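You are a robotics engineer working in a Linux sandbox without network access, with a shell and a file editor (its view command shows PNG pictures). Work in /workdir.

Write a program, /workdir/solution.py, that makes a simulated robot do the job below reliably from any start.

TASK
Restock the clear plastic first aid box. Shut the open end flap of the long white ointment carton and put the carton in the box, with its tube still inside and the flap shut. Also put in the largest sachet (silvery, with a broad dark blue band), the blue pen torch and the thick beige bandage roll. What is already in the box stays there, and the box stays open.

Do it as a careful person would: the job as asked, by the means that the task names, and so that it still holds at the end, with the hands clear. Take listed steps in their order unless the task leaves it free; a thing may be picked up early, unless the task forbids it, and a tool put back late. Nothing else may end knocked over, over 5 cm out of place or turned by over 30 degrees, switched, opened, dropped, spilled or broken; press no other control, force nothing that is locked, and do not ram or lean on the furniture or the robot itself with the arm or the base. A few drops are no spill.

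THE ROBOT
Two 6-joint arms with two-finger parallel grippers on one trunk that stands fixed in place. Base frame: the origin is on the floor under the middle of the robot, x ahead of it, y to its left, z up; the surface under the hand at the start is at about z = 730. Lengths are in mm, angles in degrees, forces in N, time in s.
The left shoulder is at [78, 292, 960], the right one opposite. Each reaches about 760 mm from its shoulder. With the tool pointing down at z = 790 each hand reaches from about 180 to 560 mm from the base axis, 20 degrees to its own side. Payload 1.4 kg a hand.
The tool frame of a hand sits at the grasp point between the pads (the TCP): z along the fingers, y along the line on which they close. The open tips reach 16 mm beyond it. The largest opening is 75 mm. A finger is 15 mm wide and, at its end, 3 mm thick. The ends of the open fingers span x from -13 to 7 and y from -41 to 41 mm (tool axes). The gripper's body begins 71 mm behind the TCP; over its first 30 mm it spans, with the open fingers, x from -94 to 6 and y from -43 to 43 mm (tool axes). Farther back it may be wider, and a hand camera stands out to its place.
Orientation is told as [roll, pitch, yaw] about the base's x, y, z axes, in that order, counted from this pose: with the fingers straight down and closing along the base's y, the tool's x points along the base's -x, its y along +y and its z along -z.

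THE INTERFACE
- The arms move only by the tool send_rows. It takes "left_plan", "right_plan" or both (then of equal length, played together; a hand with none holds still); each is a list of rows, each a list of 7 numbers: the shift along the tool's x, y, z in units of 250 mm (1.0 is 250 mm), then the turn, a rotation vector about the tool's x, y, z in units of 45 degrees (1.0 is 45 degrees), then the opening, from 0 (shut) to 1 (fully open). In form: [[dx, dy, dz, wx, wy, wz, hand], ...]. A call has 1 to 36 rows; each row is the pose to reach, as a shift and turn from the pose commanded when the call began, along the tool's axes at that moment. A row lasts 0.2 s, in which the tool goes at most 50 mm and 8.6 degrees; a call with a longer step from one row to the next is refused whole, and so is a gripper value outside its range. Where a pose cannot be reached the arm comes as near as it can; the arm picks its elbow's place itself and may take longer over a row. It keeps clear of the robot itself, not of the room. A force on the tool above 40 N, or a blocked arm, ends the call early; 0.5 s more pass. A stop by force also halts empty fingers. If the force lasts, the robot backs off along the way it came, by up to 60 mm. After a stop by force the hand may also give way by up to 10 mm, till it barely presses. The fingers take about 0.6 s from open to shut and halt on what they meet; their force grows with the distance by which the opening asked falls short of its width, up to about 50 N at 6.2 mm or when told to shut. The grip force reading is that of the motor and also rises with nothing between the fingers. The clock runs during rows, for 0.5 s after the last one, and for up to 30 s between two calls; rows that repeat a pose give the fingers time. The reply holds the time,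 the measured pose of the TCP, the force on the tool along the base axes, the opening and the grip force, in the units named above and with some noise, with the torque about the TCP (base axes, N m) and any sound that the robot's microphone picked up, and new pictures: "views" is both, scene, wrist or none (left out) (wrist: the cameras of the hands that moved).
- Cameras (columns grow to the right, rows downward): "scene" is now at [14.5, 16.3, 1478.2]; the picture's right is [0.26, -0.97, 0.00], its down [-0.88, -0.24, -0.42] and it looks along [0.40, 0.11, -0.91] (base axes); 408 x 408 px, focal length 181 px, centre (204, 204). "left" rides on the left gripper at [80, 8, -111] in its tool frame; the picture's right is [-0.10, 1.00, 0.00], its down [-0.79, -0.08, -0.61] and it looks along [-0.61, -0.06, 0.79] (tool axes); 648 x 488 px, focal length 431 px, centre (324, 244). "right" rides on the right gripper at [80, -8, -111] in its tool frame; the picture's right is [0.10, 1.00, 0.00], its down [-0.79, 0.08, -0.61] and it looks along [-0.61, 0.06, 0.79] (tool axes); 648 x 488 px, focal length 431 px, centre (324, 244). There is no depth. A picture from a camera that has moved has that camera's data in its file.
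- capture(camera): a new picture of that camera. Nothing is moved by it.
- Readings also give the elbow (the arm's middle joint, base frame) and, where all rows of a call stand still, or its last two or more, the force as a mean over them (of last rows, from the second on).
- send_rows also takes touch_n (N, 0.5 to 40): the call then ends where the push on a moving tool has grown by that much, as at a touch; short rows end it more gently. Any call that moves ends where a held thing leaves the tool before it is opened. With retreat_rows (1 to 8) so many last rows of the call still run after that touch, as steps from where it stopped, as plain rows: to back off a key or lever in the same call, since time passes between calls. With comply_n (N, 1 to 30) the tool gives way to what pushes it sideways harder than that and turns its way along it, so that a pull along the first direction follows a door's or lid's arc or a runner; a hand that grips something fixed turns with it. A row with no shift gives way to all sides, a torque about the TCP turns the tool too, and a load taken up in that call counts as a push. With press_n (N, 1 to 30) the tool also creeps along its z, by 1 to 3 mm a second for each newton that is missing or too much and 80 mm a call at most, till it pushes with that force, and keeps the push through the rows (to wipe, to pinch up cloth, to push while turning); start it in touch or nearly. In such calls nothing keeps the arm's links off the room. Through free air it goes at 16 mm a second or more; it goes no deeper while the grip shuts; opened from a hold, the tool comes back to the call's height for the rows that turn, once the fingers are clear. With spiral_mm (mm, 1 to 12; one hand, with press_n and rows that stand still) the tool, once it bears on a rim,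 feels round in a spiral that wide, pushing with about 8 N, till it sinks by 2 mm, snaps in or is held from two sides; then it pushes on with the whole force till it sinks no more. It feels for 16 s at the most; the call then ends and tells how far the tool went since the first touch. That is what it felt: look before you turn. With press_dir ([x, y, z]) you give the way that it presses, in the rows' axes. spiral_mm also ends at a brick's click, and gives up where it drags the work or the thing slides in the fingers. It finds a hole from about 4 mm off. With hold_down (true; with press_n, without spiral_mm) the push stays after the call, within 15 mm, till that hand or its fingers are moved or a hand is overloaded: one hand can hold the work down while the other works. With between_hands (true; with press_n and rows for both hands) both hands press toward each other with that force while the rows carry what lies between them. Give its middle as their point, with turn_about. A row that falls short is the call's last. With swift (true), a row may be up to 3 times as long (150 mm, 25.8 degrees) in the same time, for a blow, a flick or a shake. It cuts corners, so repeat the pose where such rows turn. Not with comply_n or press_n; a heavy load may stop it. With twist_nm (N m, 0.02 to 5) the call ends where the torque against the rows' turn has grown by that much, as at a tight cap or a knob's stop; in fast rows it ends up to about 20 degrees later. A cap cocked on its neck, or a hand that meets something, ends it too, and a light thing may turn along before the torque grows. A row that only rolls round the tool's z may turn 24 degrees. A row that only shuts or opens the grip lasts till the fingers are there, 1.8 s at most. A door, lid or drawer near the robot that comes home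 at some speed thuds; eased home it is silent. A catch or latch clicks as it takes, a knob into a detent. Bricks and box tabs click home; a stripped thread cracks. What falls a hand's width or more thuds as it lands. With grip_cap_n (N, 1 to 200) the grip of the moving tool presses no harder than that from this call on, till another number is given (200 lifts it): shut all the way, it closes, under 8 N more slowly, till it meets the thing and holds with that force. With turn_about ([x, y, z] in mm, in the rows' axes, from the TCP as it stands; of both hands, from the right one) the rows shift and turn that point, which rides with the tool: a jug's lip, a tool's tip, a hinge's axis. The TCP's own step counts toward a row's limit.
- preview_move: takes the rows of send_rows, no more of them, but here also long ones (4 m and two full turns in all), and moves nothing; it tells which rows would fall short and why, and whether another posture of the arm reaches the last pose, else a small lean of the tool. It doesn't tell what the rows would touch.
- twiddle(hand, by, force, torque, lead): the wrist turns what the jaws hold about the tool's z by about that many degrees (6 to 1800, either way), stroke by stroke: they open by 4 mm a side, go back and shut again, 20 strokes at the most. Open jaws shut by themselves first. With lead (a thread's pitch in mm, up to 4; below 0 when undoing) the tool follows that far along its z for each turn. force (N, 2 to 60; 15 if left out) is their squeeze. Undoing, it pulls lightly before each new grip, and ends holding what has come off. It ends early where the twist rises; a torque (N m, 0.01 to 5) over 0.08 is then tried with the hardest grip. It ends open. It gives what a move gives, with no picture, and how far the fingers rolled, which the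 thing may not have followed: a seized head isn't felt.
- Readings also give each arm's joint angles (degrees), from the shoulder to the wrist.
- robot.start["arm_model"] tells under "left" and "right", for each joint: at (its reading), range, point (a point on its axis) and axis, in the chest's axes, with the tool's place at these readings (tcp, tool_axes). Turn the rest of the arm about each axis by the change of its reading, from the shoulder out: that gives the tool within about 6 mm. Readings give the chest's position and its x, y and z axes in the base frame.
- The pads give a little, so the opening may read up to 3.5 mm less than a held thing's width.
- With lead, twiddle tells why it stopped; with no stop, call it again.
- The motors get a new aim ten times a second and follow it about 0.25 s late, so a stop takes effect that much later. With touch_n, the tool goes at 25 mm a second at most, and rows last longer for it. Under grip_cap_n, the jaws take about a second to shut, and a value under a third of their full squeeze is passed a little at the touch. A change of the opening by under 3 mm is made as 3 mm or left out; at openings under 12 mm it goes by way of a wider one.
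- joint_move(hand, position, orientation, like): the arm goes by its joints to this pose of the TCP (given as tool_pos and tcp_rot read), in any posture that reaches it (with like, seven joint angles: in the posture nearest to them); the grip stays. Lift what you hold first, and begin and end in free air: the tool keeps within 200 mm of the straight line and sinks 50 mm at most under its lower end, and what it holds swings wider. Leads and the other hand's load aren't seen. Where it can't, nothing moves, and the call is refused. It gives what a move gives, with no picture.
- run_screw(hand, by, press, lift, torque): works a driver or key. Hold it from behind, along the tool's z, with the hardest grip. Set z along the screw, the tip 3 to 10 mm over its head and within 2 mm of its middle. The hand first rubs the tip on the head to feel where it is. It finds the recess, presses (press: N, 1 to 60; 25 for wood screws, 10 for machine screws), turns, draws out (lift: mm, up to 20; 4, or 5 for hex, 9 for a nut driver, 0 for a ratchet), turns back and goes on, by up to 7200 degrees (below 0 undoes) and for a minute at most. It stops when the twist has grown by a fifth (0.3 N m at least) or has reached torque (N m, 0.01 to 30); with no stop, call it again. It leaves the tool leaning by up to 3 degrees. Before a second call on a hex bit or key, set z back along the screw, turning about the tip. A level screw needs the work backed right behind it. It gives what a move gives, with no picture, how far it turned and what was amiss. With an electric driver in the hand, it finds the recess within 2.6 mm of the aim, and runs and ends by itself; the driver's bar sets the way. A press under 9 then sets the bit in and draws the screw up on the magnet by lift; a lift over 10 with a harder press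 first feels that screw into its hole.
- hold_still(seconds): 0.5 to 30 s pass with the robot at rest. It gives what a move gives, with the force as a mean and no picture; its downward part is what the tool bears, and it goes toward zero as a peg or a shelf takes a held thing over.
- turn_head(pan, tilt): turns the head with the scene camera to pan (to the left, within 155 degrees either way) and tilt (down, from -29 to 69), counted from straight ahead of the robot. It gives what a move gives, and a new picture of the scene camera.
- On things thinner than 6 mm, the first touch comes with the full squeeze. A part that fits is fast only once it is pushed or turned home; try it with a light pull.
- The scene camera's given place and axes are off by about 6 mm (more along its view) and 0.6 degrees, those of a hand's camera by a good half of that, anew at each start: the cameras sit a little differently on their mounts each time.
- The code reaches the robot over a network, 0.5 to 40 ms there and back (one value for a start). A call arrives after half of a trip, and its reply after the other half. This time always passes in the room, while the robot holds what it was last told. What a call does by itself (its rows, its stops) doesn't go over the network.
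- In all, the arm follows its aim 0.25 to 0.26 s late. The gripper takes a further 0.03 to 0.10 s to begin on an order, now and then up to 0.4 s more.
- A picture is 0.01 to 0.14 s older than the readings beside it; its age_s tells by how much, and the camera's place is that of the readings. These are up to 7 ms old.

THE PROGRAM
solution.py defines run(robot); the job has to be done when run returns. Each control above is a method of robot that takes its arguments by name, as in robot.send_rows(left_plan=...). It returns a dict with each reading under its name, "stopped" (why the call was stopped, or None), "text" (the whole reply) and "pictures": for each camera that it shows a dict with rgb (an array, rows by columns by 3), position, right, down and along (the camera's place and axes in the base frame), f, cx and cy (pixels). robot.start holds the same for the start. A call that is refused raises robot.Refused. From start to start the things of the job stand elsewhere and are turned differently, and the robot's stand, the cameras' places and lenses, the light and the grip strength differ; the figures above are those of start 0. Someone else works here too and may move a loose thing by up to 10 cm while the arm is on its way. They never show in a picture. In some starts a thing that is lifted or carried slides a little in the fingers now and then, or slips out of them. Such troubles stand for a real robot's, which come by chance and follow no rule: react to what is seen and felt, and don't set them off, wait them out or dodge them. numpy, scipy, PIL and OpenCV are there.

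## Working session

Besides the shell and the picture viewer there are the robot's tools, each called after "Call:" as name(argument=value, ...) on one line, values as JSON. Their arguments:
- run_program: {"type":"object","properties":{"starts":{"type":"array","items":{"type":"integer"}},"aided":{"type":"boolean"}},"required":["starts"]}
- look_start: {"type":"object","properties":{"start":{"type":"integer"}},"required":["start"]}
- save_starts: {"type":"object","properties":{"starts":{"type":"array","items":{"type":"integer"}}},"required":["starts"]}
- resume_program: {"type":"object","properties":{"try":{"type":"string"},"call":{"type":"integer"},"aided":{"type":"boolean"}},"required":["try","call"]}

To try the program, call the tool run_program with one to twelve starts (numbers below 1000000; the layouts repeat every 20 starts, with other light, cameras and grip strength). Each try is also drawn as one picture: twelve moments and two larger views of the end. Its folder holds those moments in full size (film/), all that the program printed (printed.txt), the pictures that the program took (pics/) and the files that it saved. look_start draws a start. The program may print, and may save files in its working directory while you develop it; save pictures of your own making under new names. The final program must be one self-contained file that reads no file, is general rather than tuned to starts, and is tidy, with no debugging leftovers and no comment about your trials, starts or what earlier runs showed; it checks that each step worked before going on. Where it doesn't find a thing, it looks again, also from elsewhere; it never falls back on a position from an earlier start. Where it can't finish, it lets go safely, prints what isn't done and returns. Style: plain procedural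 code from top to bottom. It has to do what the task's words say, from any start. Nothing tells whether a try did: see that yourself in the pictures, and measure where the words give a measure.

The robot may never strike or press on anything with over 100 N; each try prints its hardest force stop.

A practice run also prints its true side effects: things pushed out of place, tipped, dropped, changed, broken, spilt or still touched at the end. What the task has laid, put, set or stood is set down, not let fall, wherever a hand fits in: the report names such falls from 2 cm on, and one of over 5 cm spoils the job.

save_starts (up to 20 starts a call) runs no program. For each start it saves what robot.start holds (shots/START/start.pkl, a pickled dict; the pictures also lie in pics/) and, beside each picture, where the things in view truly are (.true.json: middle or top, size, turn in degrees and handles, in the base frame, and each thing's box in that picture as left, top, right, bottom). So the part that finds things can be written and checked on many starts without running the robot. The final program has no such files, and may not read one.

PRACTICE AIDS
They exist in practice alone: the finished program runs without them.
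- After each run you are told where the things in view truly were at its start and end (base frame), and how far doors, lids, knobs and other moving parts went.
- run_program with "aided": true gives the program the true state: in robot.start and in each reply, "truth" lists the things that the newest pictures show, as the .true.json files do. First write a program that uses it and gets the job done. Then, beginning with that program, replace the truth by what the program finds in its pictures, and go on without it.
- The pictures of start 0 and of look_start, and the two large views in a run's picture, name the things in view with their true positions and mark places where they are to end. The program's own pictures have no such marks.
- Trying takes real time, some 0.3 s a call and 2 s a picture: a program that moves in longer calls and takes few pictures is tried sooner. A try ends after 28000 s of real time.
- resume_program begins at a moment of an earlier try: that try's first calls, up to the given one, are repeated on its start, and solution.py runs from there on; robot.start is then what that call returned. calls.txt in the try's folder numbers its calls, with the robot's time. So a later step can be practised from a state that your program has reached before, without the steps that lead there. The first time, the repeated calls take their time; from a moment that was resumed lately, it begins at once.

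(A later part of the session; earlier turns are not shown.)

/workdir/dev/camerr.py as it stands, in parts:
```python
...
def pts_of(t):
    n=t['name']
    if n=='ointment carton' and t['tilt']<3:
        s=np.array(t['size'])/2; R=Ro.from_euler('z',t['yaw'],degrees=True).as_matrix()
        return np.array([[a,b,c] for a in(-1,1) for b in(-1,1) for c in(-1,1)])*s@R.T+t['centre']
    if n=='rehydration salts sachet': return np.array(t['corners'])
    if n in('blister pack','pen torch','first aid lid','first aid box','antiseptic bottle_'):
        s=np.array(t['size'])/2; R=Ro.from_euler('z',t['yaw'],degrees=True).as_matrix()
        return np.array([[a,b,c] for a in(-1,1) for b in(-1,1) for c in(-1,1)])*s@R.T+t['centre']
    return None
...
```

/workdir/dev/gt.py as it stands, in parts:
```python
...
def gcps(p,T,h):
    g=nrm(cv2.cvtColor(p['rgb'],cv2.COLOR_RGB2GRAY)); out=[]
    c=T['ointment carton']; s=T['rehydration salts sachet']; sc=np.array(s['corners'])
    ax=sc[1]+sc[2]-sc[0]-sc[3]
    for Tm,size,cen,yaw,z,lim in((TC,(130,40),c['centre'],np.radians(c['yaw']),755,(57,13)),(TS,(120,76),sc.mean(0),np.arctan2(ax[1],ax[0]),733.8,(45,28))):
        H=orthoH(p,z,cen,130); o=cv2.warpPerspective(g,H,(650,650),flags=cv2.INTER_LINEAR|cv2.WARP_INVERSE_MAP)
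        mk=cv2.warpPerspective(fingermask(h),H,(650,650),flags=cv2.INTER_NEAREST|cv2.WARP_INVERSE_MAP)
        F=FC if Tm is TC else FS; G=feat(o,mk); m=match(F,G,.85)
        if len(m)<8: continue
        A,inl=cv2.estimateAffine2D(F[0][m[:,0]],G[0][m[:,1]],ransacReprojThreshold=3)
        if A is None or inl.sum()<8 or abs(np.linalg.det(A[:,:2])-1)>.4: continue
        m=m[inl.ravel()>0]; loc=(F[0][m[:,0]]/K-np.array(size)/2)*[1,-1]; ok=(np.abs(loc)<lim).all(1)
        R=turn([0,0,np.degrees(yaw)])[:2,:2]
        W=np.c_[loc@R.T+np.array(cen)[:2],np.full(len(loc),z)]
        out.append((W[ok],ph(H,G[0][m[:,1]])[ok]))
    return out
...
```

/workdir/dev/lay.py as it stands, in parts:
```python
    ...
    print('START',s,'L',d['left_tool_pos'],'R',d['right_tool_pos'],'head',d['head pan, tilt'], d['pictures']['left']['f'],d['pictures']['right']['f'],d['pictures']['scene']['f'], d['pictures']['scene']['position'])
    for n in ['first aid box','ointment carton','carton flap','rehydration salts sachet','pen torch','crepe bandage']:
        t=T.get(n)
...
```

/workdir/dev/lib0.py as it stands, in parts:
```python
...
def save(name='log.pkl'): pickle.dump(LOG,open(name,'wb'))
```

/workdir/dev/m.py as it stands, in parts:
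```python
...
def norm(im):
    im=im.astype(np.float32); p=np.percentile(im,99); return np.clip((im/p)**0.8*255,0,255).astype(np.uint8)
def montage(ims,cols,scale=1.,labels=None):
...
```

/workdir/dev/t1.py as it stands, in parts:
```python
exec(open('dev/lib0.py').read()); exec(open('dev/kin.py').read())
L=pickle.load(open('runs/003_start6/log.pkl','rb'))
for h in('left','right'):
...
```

```bash
mkdir -p /workdir/src; cd /workdir; cat > src/10_head.py <<'E'
"""Restock the first aid box: shut the ointment carton, then put it, the sachet, the torch and the bandage in the box.

Lengths are in mm and angles in degrees. A pose is a pair (position, axes as matrix columns) in the base frame.
"""
import itertools

import cv2
import numpy as np

HANDS = ("left", "right")
TABLE = 730.0
UP = np.array([0.0, 0.0, 1.0])
JOINTS = [0, 1, 3, 4, 5, 6]
FINGERS_DOWN = np.diag([-1.0, 1.0, -1.0])
OPEN = 75.0
TIP = np.array([6.3, 0.0, 14.8])
TIP_SPAN = 78.7


class Trouble(Exception):
    """A step did not work out."""


# ---------------------------------------------------------------- geometry

def turn(vector):
    return cv2.Rodrigues(np.radians(np.asarray(vector, float)))[0]


def turn_of(axes):
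    return np.degrees(cv2.Rodrigues(np.asarray(axes, float))[0].ravel())


def about_z(angle):
    return turn([0, 0, angle])


def unit(vector):
    return vector / np.linalg.norm(vector, axis=-1, keepdims=True)


def length(vector):
    return float(np.linalg.norm(vector))


def wrap(angle, period=360.0):
    return (angle + period / 2) % period - period / 2


def apply(pose, points):
    return np.asarray(points, float) @ pose[1].T + pose[0]


def local(pose, points):
    return (np.asarray(points, float) - pose[0]) @ pose[1]


def compose(outer, inner):
    return apply(outer, inner[0]), outer[1] @ inner[1]


def invert(pose):
    return -pose[0] @ pose[1], pose[1].T


def shifted(pose, shift):
    return pose[0] + shift, pose[1]


def between(a, b, part):
    return a[0] + (b[0] - a[0]) * part, turn(turn_of(b[1] @ a[1].T) * part) @ a[1]


def square_up(axes):
    u, _, v = np.linalg.svd(np.asarray(axes, float))
    return u @ v


def heading(axes):
    return float(np.degrees(np.arctan2(axes[1, 0], axes[0, 0])))


def flat_pose(x, y, z, yaw):
    return np.array([x, y, z], float), about_z(yaw)


E
cat > src/20_arm.py <<'E'
# ---------------------------------------------------------------- arm model

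def read_pose(reply, hand):
    roll, pitch, yaw = reply[hand + "_tcp_rot"]
    axes = about_z(yaw) @ turn([0, pitch, 0]) @ turn([roll, 0, 0]) @ FINGERS_DOWN
    return np.array(reply[hand + "_tool_pos"], float), axes


def given_pose(picture):
    return np.array(picture["position"], float), square_up(np.c_[picture["right"], picture["down"], picture["along"]])


def make_arm(start, hand):
    """The chain of one arm, its camera mount, its calibration and what it was last told."""
    model, chest = start["arm_model"][hand], np.array(start["chest position"], float)
    pose = read_pose(start, hand)
    return {"name": hand, "at": np.array(model["at"])[JOINTS], "range": np.array(model["range"])[JOINTS],
            "points": np.array(model["point"])[JOINTS] + chest, "axes": unit(np.array(model["axis"], float)[JOINTS]),
            "tool": (np.array(model["tcp"]) + chest, square_up(np.array(model["tool_axes"]).T)),
            "mount": compose(invert(pose), given_pose(start["pictures"][hand])), "errors": np.zeros(len(ERROR_SPREAD)),
            "told": pose, "opening": OPEN}


def chain(arm, joints):
    """The tool's pose and the joints' points and axes at these angles."""
    shift, axes, points, hinges = np.zeros(3), np.eye(3), np.empty((6, 3)), np.empty((6, 3))
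    for i, (point, axis, angle) in enumerate(zip(arm["points"], arm["axes"], np.radians(joints - arm["at"]))):
        points[i], hinges[i] = axes @ point + shift, axes @ axis
        axes = axes @ cv2.Rodrigues(axis * angle)[0]
        shift = points[i] - axes @ point
    return compose((shift, axes), arm["tool"]), points, hinges


def solve(arm, pose, joints, margin=0.0):
    """Joint angles that reach a pose, sought from the given ones; None where they would not keep the margin."""
    low, high = arm["range"][:, 0] + margin, arm["range"][:, 1] - margin
    before = np.inf
    for _ in range(40):
        (place, axes), points, hinges = chain(arm, joints)
        miss = np.r_[pose[0] - place, 200 * np.radians(turn_of(pose[1] @ axes.T))]
        if length(miss) < 0.05:
            return joints
        if abs(before - length(miss)) < 0.003 * length(miss):
            break
        before = length(miss)
        jacobian = np.vstack([np.cross(hinges, place - points).T, 200 * hinges.T])
        step = np.degrees(np.linalg.solve(jacobian.T @ jacobian + 30 * np.eye(6), jacobian.T @ miss))
        joints = np.clip(joints + step * min(1.0, 30 / np.abs(step).max()), low, high)
    return None


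# Spread of the unknown errors: six joint zeros, their sag per 100 mm of lever, the camera's turn on its mount.
ERROR_SPREAD = np.array([1.0, 2.0, 2.5, 2.5, 2.0, 2.0, 0.01, 0.3, 0.6, 0.8, 0.8, 0.8, 0.4, 0.4, 0.3])


def joint_errors(arm, joints, errors):
    tool, points, hinges = chain(arm, joints)
    lever = np.cross(apply(tool, [-30, 0, -110]) - points, -UP) / 100
    return errors[:6] + errors[6:12] * (hinges * lever).sum(axis=1)


def true_pose(arm, joints, errors=None):
    """Where the tool truly is when the motors read these angles."""
    errors = arm["errors"] if errors is None else errors
    return chain(arm, joints + joint_errors(arm, joints, errors))[0]


def camera_pose(arm, joints, errors=None):
    errors = arm["errors"] if errors is None else errors
    twist = turn(errors[12:15])
    mount = compose((TIP - twist @ TIP, twist), arm["mount"])
    return compose(true_pose(arm, joints, errors), mount)


def motor_angles(arm, pose, near, margin=0.0):
    """What the motors read when the tool truly is at a pose; None where it is out of reach."""
    joints = solve(arm, pose, near)
    if joints is None:
        return None
    joints = joints - joint_errors(arm, joints - arm["errors"][:6], arm["errors"])
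    inside = (joints > arm["range"][:, 0] + margin).all() and (joints < arm["range"][:, 1] - margin).all()
    return joints if inside else None


E
cat > src/40_calib.py <<'E'
# ---------------------------------------------------------------- pictures

def lens(view):
    return np.array([[view["f"], 0, view["cx"] - 0.5], [0, view["f"], view["cy"] - 0.5], [0, 0, 1]])


def project(view, points):
    seen = local(view["pose"], points) @ lens(view).T
    return seen[..., :2] / np.maximum(seen[..., 2:], 1e-6)


def rays(view, pixels):
    """Unit directions through pixels, in the camera's own axes."""
    return unit(np.c_[pixels, np.ones(len(pixels))] @ np.linalg.inv(lens(view)).T)


def on_level(view, pixels, height):
    ways = rays(view, pixels) @ view["pose"][1].T
    return view["pose"][0] + ways * ((height - view["pose"][0][2]) / np.minimum(ways[:, 2:], -1e-3))


def free_pixels(arm, view, opening):
    """The part of a hand camera's picture that its own gripper leaves free."""
    free = np.full(view["rgb"].shape[:2], 255, np.uint8)
    own = dict(view, pose=arm["mount"])
    tip = [(7, 0, 15), (7, 3, 15), (-6, 0, 16), (7, 0, -5), (7, 7, -5), (-22, 0, -5)]
    root = [(7, 0, -5), (7, 7, -5), (-22, 0, -5), (8, 20, -38), (8, 27, -63), (8, 0, -63), (-62, 0, -58), (-62, 26, -63)]
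    for side, part in itertools.product((-1, 1), (tip, root)):
        points = (np.array(part) + [0, opening / 2, 0]) * [1, side, 1]
        cv2.fillConvexPoly(free, cv2.convexHull(project(own, points).astype(np.int32)), 0)
    free[int(0.76 * len(free)):] = 0
    return cv2.erode(free, np.ones((9, 9), np.uint8))


def level_map(view, frame, half, scale):
    """The homography from a plan of the frame's x-y plane, at scale px per mm, to the picture."""
    plan = np.array([[1 / scale, 0, -half[0]], [0, -1 / scale, half[1]], [0, 0, 0]])
    ways = frame[1] @ plan + np.outer(frame[0] - view["pose"][0], [0, 0, 1])
    return lens(view) @ view["pose"][1].T @ ways


def plan_of(view, image, frame, half, scale):
    """An image of the view redrawn from straight above, and which of its pixels were in sight."""
    matrix = level_map(view, frame, half, scale)
    size = (int(2 * half[0] * scale) + 1, int(2 * half[1] * scale) + 1)
    plan = cv2.warpPerspective(image, matrix, size, flags=cv2.INTER_LINEAR | cv2.WARP_INVERSE_MAP)
    seen = cv2.warpPerspective(view["free"], matrix, size, flags=cv2.INTER_NEAREST | cv2.WARP_INVERSE_MAP)
    ahead = matrix[2, 0] * np.arange(size[0]) + matrix[2, 1] * np.arange(size[1])[:, None] + matrix[2, 2] > 0
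    return plan, (seen > 0) & ahead


# ---------------------------------------------------------------- calibration

def fit_mount(arm, views):
    """Shift the camera on its mount until the open fingertips lie where the pictures show them."""
    greys = [view["rgb"].mean(axis=2, dtype=np.float32) for view in views]
    grey = np.percentile([g / g.mean() for g in greys], 70, axis=0).astype(np.float32)
    grey = cv2.GaussianBlur(grey, (0, 0), 0.8)
    own, tips = dict(views[0], pose=arm["mount"]), []
    for side in (-1, 1):
        x, y = np.round(project(own, TIP + [0, side * TIP_SPAN / 2, 0]) - 50).astype(int)
        window = cv2.resize(grey[y:y + 110, x:x + 100], None, fx=4, fy=4, interpolation=cv2.INTER_CUBIC)
        dark = window < np.percentile(window, [3, 80]).mean()
        labels = cv2.connectedComponents(dark.astype(np.uint8))[1]
        rows, columns = np.nonzero(labels == np.bincount(labels[-1], dark[-1]).argmax())
        top = np.sort(rows)[40]
        tips.append([x + (columns[rows < top + 20].mean() + 0.5) / 4 - 0.5, y + (top + 0.5) / 4 - 0.5])
    ways = rays(own, np.array(tips)) @ arm["mount"][1].T
    ways /= ways[:, 2:]
    place = TIP - ways.mean(axis=0) * TIP_SPAN / (ways[1, 1] - ways[0, 1])
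    if length(place - arm["mount"][0]) < 20:
        arm["mount"] = (place, arm["mount"][1])


def corner_features(view, middle):
    """SIFT features of the table top, taken in a plan view so that they match between far-apart views."""
    grey = cv2.cvtColor(view["rgb"], cv2.COLOR_RGB2GRAY)
    grey = cv2.convertScaleAbs(grey, alpha=220 / max(np.percentile(grey, 97), 1))
    frame = flat_pose(middle[0], middle[1], TABLE + 15, 0)
    plan, seen = plan_of(view, grey, frame, (300, 300), 1.5)
    seen = cv2.erode(seen.astype(np.uint8), np.ones((9, 9), np.uint8))
    keys, words = cv2.SIFT_create(600, contrastThreshold=0.03).detectAndCompute(plan, seen)
    if len(keys) < 10:
        return None
    spots = np.array([key.pt for key in keys])
    pixels = cv2.perspectiveTransform(spots[None], level_map(view, frame, (300, 300), 1.5))[0]
    return spots, words, rays(view, pixels)


def matched_rays(views, middle):
    """For each pair of views that overlap: their numbers and the rays to the features that they share."""
    features, pairs = [corner_features(view, middle) for view in views], []
    for (i, a), (j, b) in itertools.combinations([(i, f) for i, f in enumerate(features) if f], 2):
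        found = cv2.BFMatcher().knnMatch(a[1], b[1], k=2)
        found = np.array([(m.queryIdx, m.trainIdx) for m, n in found if m.distance < 0.75 * n.distance], int).reshape(-1, 2)
        found = found[np.linalg.norm(a[0][found[:, 0]] - b[0][found[:, 1]], axis=1) < 150]
        if len(found) < 10:
            continue
        agree = cv2.estimateAffine2D(a[0][found[:, 0]], b[0][found[:, 1]], ransacReprojThreshold=25)[1]
        found = found[agree.ravel() > 0]
        if len(found) >= 10:
            pairs.append((i, j, a[2][found[:, 0]], b[2][found[:, 1]]))
    return pairs


def calibrate(arms, views, middle):
    """Find both arms' errors by making the rays to shared features meet; each view may stray a little on its own."""
    for arm in arms.values():
        fit_mount(arm, [view for view in views if view["hand"] == arm["name"]])
    pairs = matched_rays(views, middle)
    count, size = len(views), len(ERROR_SPREAD)
    spread = np.r_[ERROR_SPREAD, ERROR_SPREAD, np.tile([0.6, 0.6, 0.6, 0.15, 0.15, 0.15], count)]
    guess = np.zeros(len(spread))
    for tolerance in (40, 20, 10, 5, 3, 2, 1.5, 1, 1, 0.7, 0.7, 0.7):
        poses, slopes = [], np.zeros((6 * count, len(guess)))
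        for i, view in enumerate(views):
            arm, first, own = arms[view["hand"]], size * HANDS.index(view["hand"]), 2 * size + 6 * i
            errors = guess[first:first + size]
            place, axes = camera_pose(arm, view["joints"], errors)
            poses.append((place + guess[own:own + 3], turn(guess[own + 3:own + 6]) @ axes))
            slopes[6 * i:6 * i + 6, own:own + 6] = np.eye(6)
            for k, nudge in enumerate(np.eye(size) * 0.05):
                moved = camera_pose(arm, view["joints"], errors + nudge)
                slopes[6 * i:6 * i + 6, first + k] = np.r_[moved[0] - place, turn_of(moved[1] @ axes.T)] / 0.05
        normal, pull, met = np.zeros((6 * count, 6 * count)), np.zeros(6 * count), np.zeros(count)
        for i, j, a, b in pairs:
            a, b, base = a @ poses[i][1].T, b @ poses[j][1].T, poses[j][0] - poses[i][0]
            way = unit(base)
            gain = views[i]["f"] / np.sqrt((np.cross(way, a) ** 2 + np.cross(way, b) ** 2).sum(axis=1))
            miss = np.cross(a, b) @ way
            across = (np.cross(a, b) - np.outer(miss, way)) / length(base)
            rows = gain[:, None] * np.c_[-across, np.radians(np.cross(a, np.cross(b, way))),
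                                         across, np.radians(np.cross(b, np.cross(way, a)))]
            weight = 1 / (1 + (gain * miss / tolerance) ** 2) / max(tolerance, 1) ** 2
            index = np.r_[6 * i:6 * i + 6, 6 * j:6 * j + 6]
            normal[np.ix_(index, index)] += rows.T @ (rows * weight[:, None])
            pull[index] += rows.T @ (weight * gain * miss)
            met[[i, j]] += (np.abs(gain * miss) < 1).sum()
        guess -= np.linalg.solve(slopes.T @ normal @ slopes + np.diag(spread ** -2.0), slopes.T @ pull + guess / spread ** 2)
    for k, hand in enumerate(HANDS):
        arms[hand]["errors"] = guess[k * size:(k + 1) * size]
    for view, pose in zip(views, poses):
        view["pose"] = pose
    return met


E
cat > dev/t8.py <<'E'
import glob,pickle,time,sys
for f in ['10_head','20_arm','40_calib']: exec(open(f'src/{f}.py').read())
np.set_printoptions(suppress=True,precision=1,linewidth=170)
N=int(sys.argv[1])
for d in ['runs/005_start0','runs/005_start4','runs/005_start8']:
    L=pickle.load(open(d+'/log.pkl','rb')); G=pickle.load(open(d+'/gt.pkl','rb'))
    arms={h:make_arm(L[0],h) for h in HANDS}; views=[]; T={t['name']:t for t in L[0]['truth']}
    for h in HANDS:
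        ck={g['reply']['clock'] for g in G[h][:N]}; seen=set()
        for r in L:
            if r['clock'] in ck and r['clock'] not in seen and h in r['pictures']:
                seen.add(r['clock']); v=dict(r['pictures'][h],hand=h,joints=np.array(r[h+'_joint angles'])[JOINTS]); v['pose']=camera_pose(arms[h],v['joints']); v['free']=free_pixels(arms[h],v,75); views.append(v)
    t=time.time(); met=calibrate(arms,views,T['ointment carton']['centre']); print(d,round(time.time()-t,1),met)
    for h in HANDS:
        E=[]
        for g in G[h]:
            if g['n']<30: continue
            p=camera_pose(arms[h],np.array(g['reply'][h+'_joint angles'])[JOINTS])
            E.append(np.r_[p[0]+p[1][:,2]*200-g['pose'][0]-g['pose'][1][:,2]*200,turn_of(p[1]@g['pose'][1].T)])
        E=np.array(E); print('  ',h,arms[h]['errors'],'bias',np.median(E,0),'mad',1.5*np.median(np.abs(E-np.median(E,0)),0))
E
python3 dev/t8.py 8;python3 dev/t8.py 24
```

```text
runs/005_start0 2.7 [1198.  817. 1070.  896.  558.  829. 1162.  900.  773.  926.  622.  926.  760.  399.  946.  464.]
   left [ 1.4 -1.1  1.7 -2.9  0.3  0.9  0.   0.1 -0.   0.6  0.   0.3  0.1  0.4  0.4] bias [  5.6 -10.9  -8.8   0.3   1.6  -1.2] mad [2.6 3.  1.2 0.3 0.2 0.2]
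   right [-1.   0.4  0.7 -0.5 -0.3 -1.5  0.   0.1  0.2 -0.4  1.   0.1 -0.3 -0.2  0. ] bias [ 1.9 -7.9 -9.7  0.1  1.5 -1. ] mad [2.  1.5 0.9 0.3 0.4 0.1]
runs/005_start4 2.6 [971. 788. 986. 941. 271. 876. 533. 960.   0. 645. 718. 595. 707. 825. 808. 454.]
   left [-0.5 -0.4  0.6  1.9  0.6 -2.8  0.   0.2  0.2  0.7  0.2  0.1 -0.2  0.   0.1] bias [-7.6  2.  -2.2  1.5  2.5  0.7] mad [1.1 0.8 0.9 0.1 0.3 0.1]
   right [ 0.7  0.2  0.9  0.8  0.7  2.3  0.   0.1 -0.2  0.3  0.7  0.2  0.1 -0.3  0.2] bias [-8.   3.2 -2.6  0.8  1.8  0.7] mad [1.9 1.1 2.3 0.3 0.1 0.1]
runs/005_start8 2.7 [736. 620. 812. 636. 502. 709. 457. 916. 568. 859. 303. 606. 703. 515. 580. 524.]
   left [-0.9 -0.4  0.1 -0.7 -0.5  0.   0.   0.3  0.2  0.6  0.8  0.5 -0.2  0.3  0.1] bias [ 2.5  3.1 -2.4 -0.   1.8  1. ] mad [1.4 0.9 1.5 0.2 0.2 0.1]
   right [ 0.8 -0.3  1.2 -2.7  0.1 -2.8  0.   0.2 -0.3  0.3  0.2  0.3  0.2  0.2  0. ] bias [ 5.1  3.4 -3.1 -0.   2.8  0.9] mad [2.4 1.1 2.6 0.2 0.2 0.2]
runs/005_start0 10.2 [3634. 2423. 3402. 2662. 1825. 2376. 3573. 2701. 2259. 2652. 2892. 2491. 1849. 2031. 2369. 2280. 2802. 2004. 2199. 3256. 3538. 1633. 3117.  649. 2635. 2813. 1858. 3069.
 2388. 1234. 2820. 1475. 3029. 2088. 1897. 2944. 1829. 2233. 2580. 1758. 3231. 2016. 3117. 3036. 3302. 2439. 3072.    0.]
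   left [ 1.1  0.1 -0.1 -1.6  0.6  0.7  0.   0.2  0.   0.6  0.5  0.8  0.   0.1  0.2] bias [ 5.2 -6.3 -2.6  0.8  1.9 -0.9] mad [1.9 0.4 1.8 0.1 0.1 0.3]
   right [-1.  -0.2  0.7  0.2 -0.5 -1.5  0.   0.2 -0.1  0.6  1.1  0.1 -0.2  0.1  0. ] bias [ 2.4 -6.1 -4.3  0.3  1.6 -1. ] mad [1.5 1.6 1.4 0.1 0.2 0.2]
runs/005_start4 10.7 [2813. 2287. 2958. 2569. 1025. 2413. 1796. 2759. 1950. 1814.  872. 1926. 2320. 1979. 2345. 1631. 1308. 1298. 2438. 1088. 2777. 1288. 2107.  921.    0. 2001. 2174. 1586.
 2232. 2399. 2446. 1353. 2295. 1869. 2366. 2222. 2130. 2343. 2133. 1358. 2912. 1886. 2527. 2766.    0. 2748. 1994.    0.]
   left [-0.3 -0.2  0.4  2.1  0.6 -2.8  0.   0.2  0.1  0.7  0.7  0.2 -0.   0.1 -0.1] bias [-7.9  0.9 -2.5  1.5  2.7  0.7] mad [1.5 0.9 1.1 0.1 0.2 0.2]
   right [ 0.7 -0.   0.1  1.3  0.6  2.3  0.   0.2  0.   0.5  1.   0.4  0.2 -0.4  0.2] bias [-8.9  2.6 -2.8  0.5  2.   0.7] mad [1.9 1.6 2.3 0.2 0.1 0.1]
runs/005_start8 11.1 [0. 0. 0. 0. 0. 0. 0. 0. 0. 0. 0. 0. 0. 0. 0. 0. 0. 0. 0. 0. 0. 0. 0. 0. 0. 0. 0. 0. 0. 0. 0. 0. 0. 0. 0. 0. 0. 0. 0. 0. 0. 0. 0. 0. 0. 0. 0. 0.]
   left [nan nan nan nan nan nan nan nan nan nan nan nan nan nan nan] bias [nan nan nan  0.  0.  0.] mad [nan nan nan  0.  0.  0.]
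   right [nan nan nan nan nan nan nan nan nan nan nan nan nan nan nan] bias [nan nan nan  0.  0.  0.] mad [nan nan nan  0.  0.  0.]<string>:39: RuntimeWarning: invalid value encountered in divide
```

```bash
cd /workdir; cat > dev/t9.py <<'E'
import glob,pickle,time,sys
for f in ['10_head','20_arm','40_calib']: exec(open(f'src/{f}.py').read())
np.set_printoptions(suppress=True,precision=1,linewidth=170)
def tri(views,pairs):
    P=[]
    for i,j,a,b in pairs:
        A,B=views[i]['pose'],views[j]['pose']; a=a@A[1].T; b=b@B[1].T; t=B[0]-A[0]; c=(a*b).sum(1)
        s=(a@t-c*(b@t))/(1-c*c); u=(c*(a@t)-b@t)/(1-c*c); X=A[0]+a*s[:,None]; Y=B[0]+b*u[:,None]
        ok=(np.linalg.norm(X-Y,axis=1)<.8)&(c<np.cos(np.radians(15))); P.append(((X+Y)/2)[ok])
    return np.vstack(P)
def report(P,T):
    for n,z0 in [('rehydration salts sachet',734),('ointment carton',755),('plaster strip',731),('wipe sachet',734),('blister pack',734),('antiseptic bottle',764),('crepe bandage',773),('pen torch',746)]:
        if n in T:
            c=np.array(T[n]['centre']); s=(np.linalg.norm(P[:,:2]-c[:2],axis=1)<35)&(np.abs(P[:,2]-z0)<15)
            if s.sum()>5: print('      ',n[:10],c[:2],s.sum(),'dz',round(np.median(P[s,2])-z0,1),end=';')
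    print()
for d in ['runs/005_start0','runs/005_start4','runs/005_start8']:
    L=pickle.load(open(d+'/log.pkl','rb')); G=pickle.load(open(d+'/gt.pkl','rb'))
    arms={h:make_arm(L[0],h) for h in HANDS}; views=[]; T={t['name']:t for r in L for t in r['truth']}; gp=[]
    for h in HANDS:
        ck={g['reply']['clock']:g for g in G[h][:20]}; seen=set()
        for r in L:
            if r['clock'] in ck and r['clock'] not in seen and h in r['pictures']:
                seen.add(r['clock']); v=dict(r['pictures'][h],hand=h,joints=np.array(r[h+'_joint angles'])[JOINTS]); v['pose']=camera_pose(arms[h],v['joints']); v['free']=free_pixels(arms[h],v,75); views.append(v); gp.append(ck[r['clock']]['pose'])
    pairs=matched_rays(views,T['ointment carton']['centre'])
    met=calibrate(arms,views,T['ointment carton']['centre']); print(d); report(tri(views,pairs),T)
    for v,g in zip(views,gp): v['pose']=g
    for h in HANDS: report(tri(views,[p for p in pairs if views[p[0]]['hand']==h==views[p[1]]['hand']]),T)
E
python3 dev/t9.py
```

```text
runs/005_start0
       rehydratio [469. 187.] 2265 dz -7.6;       ointment c [334.  96.] 17829 dz -4.5;       antiseptic [460. -43.] 82 dz -5.7;       pen torch [257. -93.] 9 dz -1.8;
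       rehydratio [469. 187.] 554 dz -0.0;       ointment c [334.  96.] 5401 dz 0.2;       antiseptic [460. -43.] 36 dz 4.2;
       rehydratio [469. 187.] 629 dz -0.3;       ointment c [334.  96.] 4260 dz 0.0;       antiseptic [460. -43.] 11 dz 2.8;
runs/005_start4
       rehydratio [505. 222.] 666 dz -6.6;       ointment c [369. 131.] 13520 dz -3.4;       antiseptic [495.  -7.] 73 dz -4.7;       pen torch [303. -38.] 16 dz 0.6;
       rehydratio [505. 222.] 321 dz -0.1;       ointment c [369. 131.] 3883 dz 0.2;       antiseptic [495.  -7.] 28 dz 6.8;       pen torch [303. -38.] 8 dz 5.0;
       rehydratio [505. 222.] 695 dz -0.0;       ointment c [369. 131.] 3331 dz 0.1;       antiseptic [495.  -7.] 24 dz 4.4;
runs/005_start8

       rehydratio [400. 314.] 737 dz -0.1;       ointment c [368. 154.] 3301 dz 0.3;       antiseptic [555. 145.] 31 dz 3.7;
       rehydratio [400. 314.] 317 dz 0.5;       ointment c [368. 154.] 2866 dz 0.0;       antiseptic [555. 145.] 30 dz 7.5;<string>:39: RuntimeWarning: invalid value encountered in divide
```

```bash
cd /workdir; cat > dev/t10.py <<'E'
import glob,pickle,time,sys
for f in ['10_head','20_arm','40_calib']: exec(open(f'src/{f}.py').read())
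from scipy.optimize import least_squares
np.set_printoptions(suppress=True,precision=1,linewidth=190)
for d in ['runs/005_start0','runs/005_start4','runs/005_start8']:
    L=pickle.load(open(d+'/log.pkl','rb')); G=pickle.load(open(d+'/gt.pkl','rb'))
    for h in HANDS:
        arm=make_arm(L[0],h); fit_mount(arm,[r['pictures'][h] for r in L if h in r['pictures'] and r[h+'_width']>70][:12] if h=='left' else [r['pictures'][h] for r in L if h in r['pictures'] and r[h+'_width']>70][:12])
        D=[g for g in G[h] if g['n']>30]; Q=[np.array(g['reply'][h+'_joint angles'])[JOINTS] for g in D]
        def res(x,mode,raw=False):
            r=[]; B=turn([x[15],x[16],0]) if 't' in mode else np.eye(3); b=arm['points'][0]
            for g,q in zip(D,Q):
                p=compose((b-B@b+(x[17:20] if 'b' in mode else 0),B),camera_pose(arm,q,x[:15]))
                r.append(np.r_[p[0]+p[1][:,2]*300-g['pose'][0]-g['pose'][1][:,2]*300,turn_of(p[1]@g['pose'][1].T)*4])
            r=np.array(r)
            return r if raw else np.r_[r.ravel(),x[:15]/ERROR_SPREAD,x[15:17]/3,x[17:]/5]
        for mode in['','t','b','tb']:
            s=least_squares(res,np.zeros(20),args=(mode,),loss='soft_l1'); r=res(s.x,mode,True)
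            print(d[-6:],h,mode.ljust(2),round(s.cost),s.x[:6],s.x[7:12],s.x[12:15],s.x[15:17],s.x[17:],'mad',np.median(np.abs(r),0)*1.5)
E
python3 dev/t10.py
```

```text
start0 left    98 [ 0.6 -4.5  3.1 -3.1  0.8  1.1] [0.6 0.  0.5 0.  0.3] [-0.1 -0.2  0.3] [0. 0.] [0. 0. 0.] mad [1.3 1.6 1.9 1.8 1.6 1.2]
start0 left t  73 [ 0.6 -1.8  2.8 -3.6  0.5  1.1] [0.5 0.2 0.6 2.3 0.3] [-0.   0.2  0.3] [-1.  -2.3] [0. 0. 0.] mad [1.7 1.8 1.2 1.  0.6 1.1]
start0 left b  51 [-0.1 -1.2  0.2 -2.   0.7  0.3] [ 0.   0.1  0.  -1.8  0.2] [-0.1 -0.4  0.2] [ 0. -0.] [-11.    1.6  -4.5] mad [0.9 0.9 1.  1.  1.  1.3]
start0 left tb 20 [ 0.1  0.4  0.2 -2.1  0.6  0.4] [0.1 0.1 0.3 0.7 0.5] [-0.   0.   0.1] [-0.9 -2.1] [-9.2  2.2 -6.5] mad [0.5 0.6 0.5 0.4 0.3 1.1]
start0 right    38 [ 0.2  0.5 -1.1  0.2  0.7 -1.2] [-0.1  0.5 -0.1  0.4  0.5] [-0.1 -0.2 -0.3] [0. 0.] [0. 0. 0.] mad [1.1 1.7 1.4 0.5 0.7 0.7]
start0 right t  21 [-0.1  0.4 -0.3  0.2 -0.5 -1.4] [0.  0.1 0.3 0.6 0.2] [-0.1 -0.1 -0.1] [-0.7 -1.2] [0. 0. 0.] mad [1.3 0.7 0.4 0.8 0.5 0.6]
start0 right b  34 [-0.3 -0.6 -0.2 -0.2  0.6 -1.8] [ 0.1  0.5 -0.3  0.6  0.4] [-0.1 -0.1 -0.2] [0. 0.] [-1.2  5.4  0.6] mad [0.6 1.8 1.3 0.5 0.7 0.8]
start0 right tb 18 [ 0.1 -0.9  1.   0.1 -0.6 -1.3] [0.2 0.  0.2 1.1 0.2] [-0.1 -0.1  0. ] [-0.6 -1.4] [ 3.7  2.6 -1. ] mad [0.7 0.6 0.5 0.8 0.6 0.7]
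start4 left    35 [-0.6  0.3  0.2 -1.   0.5 -3.7] [-0.4  0.9 -0.9 -2.7  0.1] [-0.1 -0.3 -0. ] [0. 0.] [0. 0. 0.] mad [0.5 0.9 0.8 1.4 1.8 0.9]
start4 left t  26 [-0.6  2.9 -0.5 -1.3  0.7 -3.8] [-0.4  1.1 -0.9 -0.3  0.2] [-0.1  0.1 -0. ] [-1.5 -2.1] [0. 0. 0.] mad [0.8 0.7 1.5 0.7 0.9 0.9]
start4 left b  26 [ 0.2 -1.8  1.5  0.8  0.6 -2.9] [-0.1  0.2 -0.1 -2.5  0.1] [-0.  -0.4  0. ] [-0. -0.] [ 6.3  2.1 -7.5] mad [0.8 1.5 1.  1.  2.2 1. ]
start4 left tb 12 [ 0.2  0.3  1.   1.1  0.7 -2.9] [0.1 0.3 0.2 0.4 0.2] [-0.   0.1  0. ] [-1.5 -2.5] [  6.7   2.1 -11.2] mad [0.3 1.  0.8 0.7 1.  0.5]
start4 right    65 [ 0.3  0.5 -2.9  0.9  2.3  2.4] [ 0.   1.1 -0.5  0.4  0.6] [ 0.3 -0.6 -0.3] [0. 0.] [0. 0. 0.] mad [1.3 1.3 2.7 1.1 0.6 1.3]
start4 right t  23 [-0.   1.4 -0.9  0.8  0.7  2.5] [0.  0.3 0.2 0.9 0.3] [ 0.3 -0.5  0. ] [-0.5 -1.9] [0. 0. 0.] mad [1.  1.5 0.7 0.6 0.4 0.7]
start4 right b  60 [-0.3 -0.6 -2.2  0.9  2.2  1.9] [ 0.1  1.1 -0.3  0.5  0.5] [ 0.3 -0.5 -0.2] [0. 0.] [-2.2  5.5 -2.2] mad [1.4 1.4 2.5 1.1 0.5 1.5]
start4 right tb 19 [ 0.1 -0.   0.2  1.   0.6  2.6] [0.2 0.1 0.3 1.3 0.3] [ 0.3 -0.4 -0. ] [-0.5 -2.1] [ 2.8  2.  -2.9] mad [0.8 1.  0.4 0.4 0.4 0.7]
start8 left    53 [ 0.  -2.3  1.7 -1.5 -0.2  0.1] [ 0.2  0.1  0.8 -0.5  0.2] [-0.4 -0.   0.4] [0. 0.] [0. 0. 0.] mad [1.2 0.8 0.8 1.5 1.3 0.8]
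start8 left t  30 [ 0.1 -0.9  2.2 -2.  -0.4 -0. ] [ 0.2 -0.   0.9  1.1  0.3] [-0.1  0.3  0.1] [ 0.1 -1.6] [0. 0. 0.] mad [0.9 0.7 0.6 0.4 0.7 0.6]
start8 left b  45 [-0.3 -2.1  1.3 -0.6 -0.3 -0.4] [ 0.2 -0.1  1.  -0.8  0.2] [-0.4 -0.   0.2] [-0.  0.] [-2.2 -1.4 -4.2] mad [0.6 1.1 0.8 0.8 0.8 0.8]
start8 left tb 19 [ 0.1 -0.7  1.2 -0.5 -0.5 -0. ] [ 0.1 -0.3  1.   0.8  0.4] [-0.1  0.3 -0. ] [ 0.1 -1.7] [-2.2  1.  -6.8] mad [0.4 0.6 0.4 0.4 0.5 0.6]
start8 right    145 [ 2.  -4.5  1.8 -4.6  2.5 -1.4] [ 0.5  1.  -2.1 -0.3  0.8] [ 0.5 -0.  -0.4] [0. 0.] [0. 0. 0.] mad [2.5 2.3 3.1 1.9 1.4 1. ]
start8 right t  69 [ 1.4 -1.6  3.4 -4.7  0.  -1. ] [ 0.2  0.3 -1.3  0.8  0.2] [ 0.3  0.  -0.2] [-0.6 -3. ] [0. 0. 0.] mad [1.2 1.9 1.5 1.3 0.8 0.9]
start8 right b  82 [-0.5 -2.1  0.1 -2.9  1.7 -4. ] [ 0.2  0.4 -0.5 -0.5  0.5] [ 0.5  0.  -0.1] [-0. -0.] [-20.9   6.1  -8.3] mad [1.8 0.8 2.5 1.2 0.9 1.3]
start8 right tb 25 [-0.1 -0.3  1.4 -3.  -0.  -2.8] [ 0.1 -0.1  0.   0.5  0.1] [0.3 0.1 0.1] [-0.1 -2.8] [-13.8   2.5  -9.7] mad [0.9 0.6 0.8 0.2 0.4 0.8]
```

```bash
cd /workdir; cat > dev/t11.py <<'E'
import glob,pickle,time,sys
for f in ['10_head','20_arm','40_calib']: exec(open(f'src/{f}.py').read())
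sys.path.insert(0,'dev'); from m import montage
d='runs/005_start0'
L=pickle.load(open(d+'/log.pkl','rb')); G=pickle.load(open(d+'/gt.pkl','rb'))
arms={h:make_arm(L[0],h) for h in HANDS}; views=[]; T={t['name']:t for t in L[0]['truth']}
for h in HANDS:
    ck={g['reply']['clock']:g for g in G[h] if g['n']>30}; seen=set()
    for r in L:
        if r['clock'] in ck and r['clock'] not in seen and h in r['pictures']:
            seen.add(r['clock']); v=dict(r['pictures'][h],hand=h,pose=ck[r['clock']]['pose']); v['free']=free_pixels(arms[h],v,75); views.append(v)
def yaw_c(t,a,b): c=np.array(t['corners']); v=c[a[0]]+c[a[1]]-c[b[0]]-c[b[1]]; return np.degrees(np.arctan2(v[1],v[0]))
items=[('ointment carton',755,T['ointment carton']['yaw'],(90,45),3.5),('rehydration salts sachet',733.7,yaw_c(T['rehydration salts sachet'],(1,2),(0,3)),(90,45),3.5),('pen torch',741,T['pen torch']['yaw'],(90,45),3.5),('crepe bandage',752,yaw_c(T['crepe bandage'],(0,3),(1,2)),(90,45),3.5),('first aid box',742,T['first aid box']['yaw']+90,(157,105),2),('first aid box',770,T['first aid box']['yaw']+90,(157,105),2)]
ims=[]
for n,z,yaw,half,sc in items:
    c=T[n]['centre']; 
    if 'sachet' in n: c=np.mean(T[n]['corners'],0)
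    fr=flat_pose(c[0],c[1],z,yaw); st=[]
    for v in views:
        im=v['rgb'].astype(np.float32); im/=np.percentile(im[v['free']>0],85,axis=0)
        p,s=plan_of(v,im,fr,half,sc); p[~s]=np.nan; st.append(p)
    M=np.nan_to_num(np.nanmedian(st,0)); im=np.clip(M[...,::-1]*220,0,255).astype(np.uint8).copy()
    for x in range(-150,151,10): cv2.line(im,(int((x+half[0])*sc),0),(int((x+half[0])*sc),12 if x%50==0 else 5),(0,0,255)); cv2.line(im,(0,int((half[1]-x)*sc)),(12 if x%50==0 else 5,int((half[1]-x)*sc)),(0,0,255))
    ims.append(im); print(n,yaw)
    if 'carton' in n or 'sachet' in n or 'torch' in n:
        g=M.mean(2); np.save('dev/tmpl_'+n[:3]+'.npy',M)
cv2.imwrite('dev/a.png',np.vstack([montage(ims[:4],2)[:,:1258],montage(ims[4:],2)[:,:1258]]))
E
python3 dev/t11.py 2>/dev/null
```

```text
ointment carton -136.0
rehydration salts sachet -138.32312044513543
pen torch -53.0
crepe bandage -27.395366663336002
first aid box 46.0
first aid box 46.0
```

View /workdir/dev/a.png

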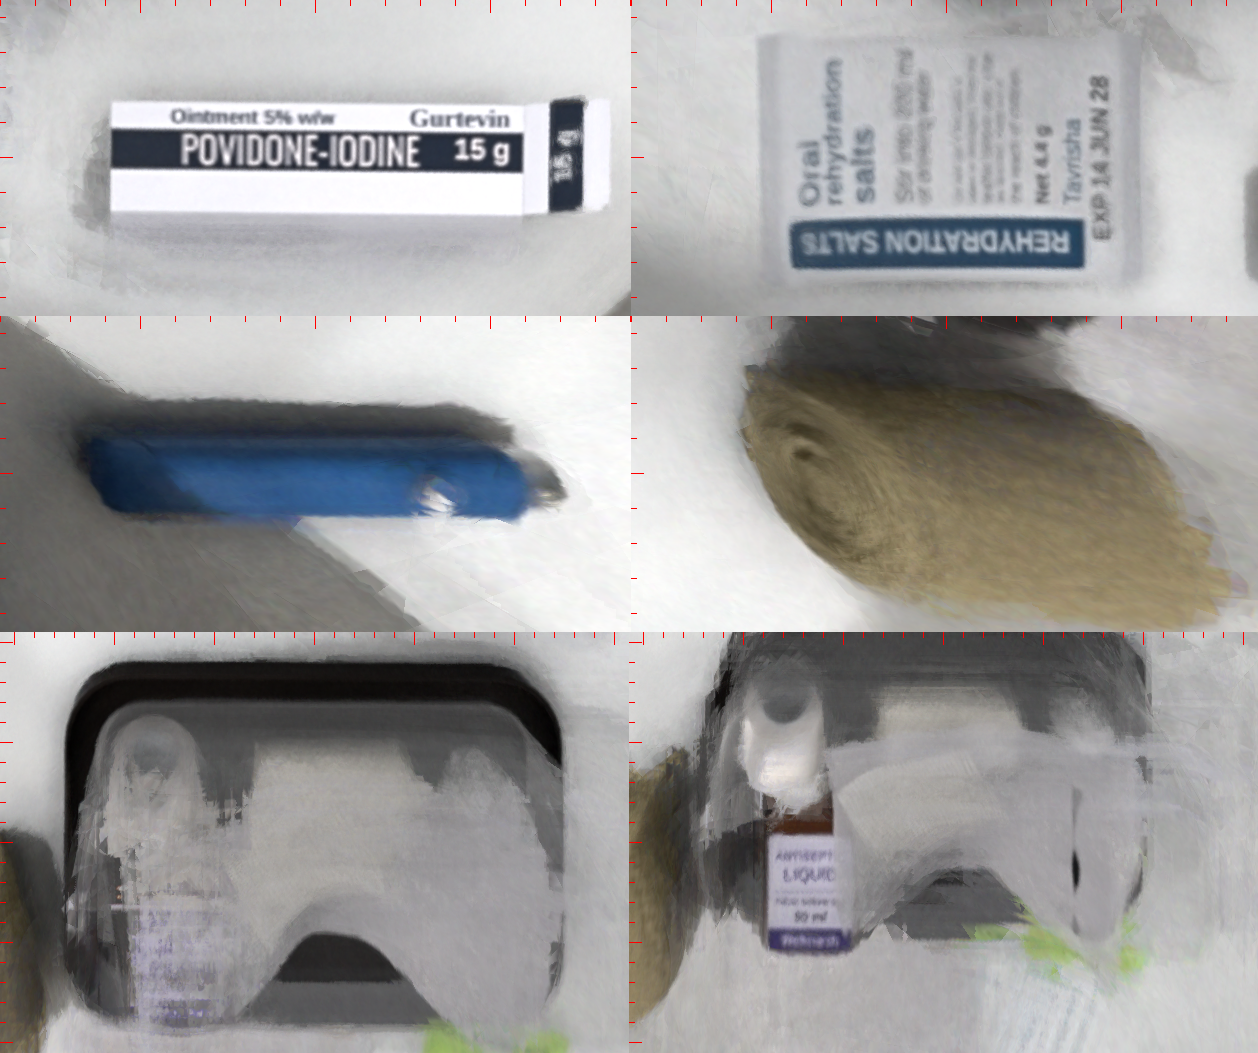

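```bash
cd /workdir; cat > dev/t12.py <<'E'
import glob,pickle,time,sys
for f in ['10_head','20_arm','40_calib']: exec(open(f'src/{f}.py').read())
np.set_printoptions(suppress=True,precision=0,linewidth=170)
L=pickle.load(open('runs/003_start6/log.pkl','rb')); v=dict(L[2]['pictures']['scene']); v['pose']=given_pose(v)
print('room corner',on_level(v,np.array([[178,62.]]),0),'table',on_level(v,np.array([[143,91.],[93,209],[368,110]]),730))
for n in ('oin','reh','pen'):
    M=np.load(f'dev/tmpl_{n}.npy'); g=M.mean(2)
    def edges(p,ax):
        d=np.diff(cv2.GaussianBlur(p[None].astype(np.float32),(0,0),1)[0]); i=[k for k in range(2,len(d)-2) if abs(d[k])>.03 and abs(d[k])==np.abs(d[k-2:k+3]).max()]
        return [(round(((k+.5)/3.5-90) if ax==0 else 45-(k+.5)/3.5,1),round(float(d[k]),2)) for k in i]
    row=lambda y:int((45-y)*3.5); col=lambda x:int((x+90)*3.5)
    if n=='oin':
        print('carton y left',edges(g[:,col(-55):col(-42)].mean(1),1)); print('y right',edges(g[:,col(31):col(38)].mean(1),1)); print('x',edges(g[row(-2):row(-3)].mean(0),0),edges(g[row(-7):row(-12)].mean(0),0)); print(M[row(2),col(-50)]*100,M[row(-9),col(0)]*100)
    if n=='reh':
        print('sachet y',edges(g[:,col(-42):col(-20)].mean(1),1),edges(g[:,col(15):col(38)].mean(1),1)); print('x',edges(g[row(-19):row(-20)].mean(0),0),edges(g[row(-29):row(-30)].mean(0),0)); print(M[row(-20),col(0)]*100,M[row(-14),col(-5)]*100)
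    if n=='pen': print(M[row(0),col(0)]*100)
E
python3 dev/t12.py
```

```text
room corner [[2626.  625.    0.]] table [[1046.  468.  730.]
 [ 312.  489.  730.]
 [1034. -744.  730.]]
carton y left [(16.3, 0.07), (8.3, -0.19), (-3.1, 0.2), (-15.1, -0.06)]
y right [(15.1, 0.07), (12.3, -0.07), (8.9, 0.12), (7.4, -0.21), (-4.0, 0.22), (-16.3, -0.06)]
x [(-65.3, -0.04), (-58.7, -0.07), (-36.4, -0.03), (-31.9, 0.06), (-29.3, -0.05), (-26.1, 0.05), (-24.4, -0.05), (-22.4, 0.04), (-20.7, -0.04), (-19.3, 0.06), (-15.9, -0.06), (-13.6, 0.07), (-10.4, -0.07), (-8.7, 0.05), (-7.0, -0.05), (-5.3, 0.08), (-4.1, -0.06), (-2.7, 0.08), (0.7, -0.1), (4.1, 0.07), (5.9, -0.07), (7.6, 0.1), (10.7, -0.1), (12.4, 0.11), (16.1, -0.1), (17.9, 0.1), (19.3, -0.07), (20.7, 0.1), (21.9, -0.12), (23.6, 0.07), (25.0, -0.05), (26.4, 0.13), (29.6, -0.11), (51.9, 0.06), (54.1, -0.07), (59.3, 0.21), (66.4, -0.15), (68.4, 0.06), (73.3, -0.09), (76.4, 0.21), (83.9, -0.03)] [(-66.4, -0.03), (-58.7, 0.11), (66.7, -0.21), (76.4, 0.22), (84.1, -0.04)]
[21. 24. 29.] [114. 115. 118.]
sachet y [(-17.7, -0.1), (-21.1, 0.04), (-27.4, -0.05), (-31.7, 0.1)] [(-17.1, -0.12), (-20.9, 0.05), (-26.9, -0.07), (-31.4, 0.13)]
x [(-44.7, -0.06), (39.3, 0.09), (85.0, -0.05)] [(-44.4, -0.08), (39.6, 0.11), (85.3, -0.05)]
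[25. 35. 45.] [90. 91. 93.]
[22. 41. 65.]
```

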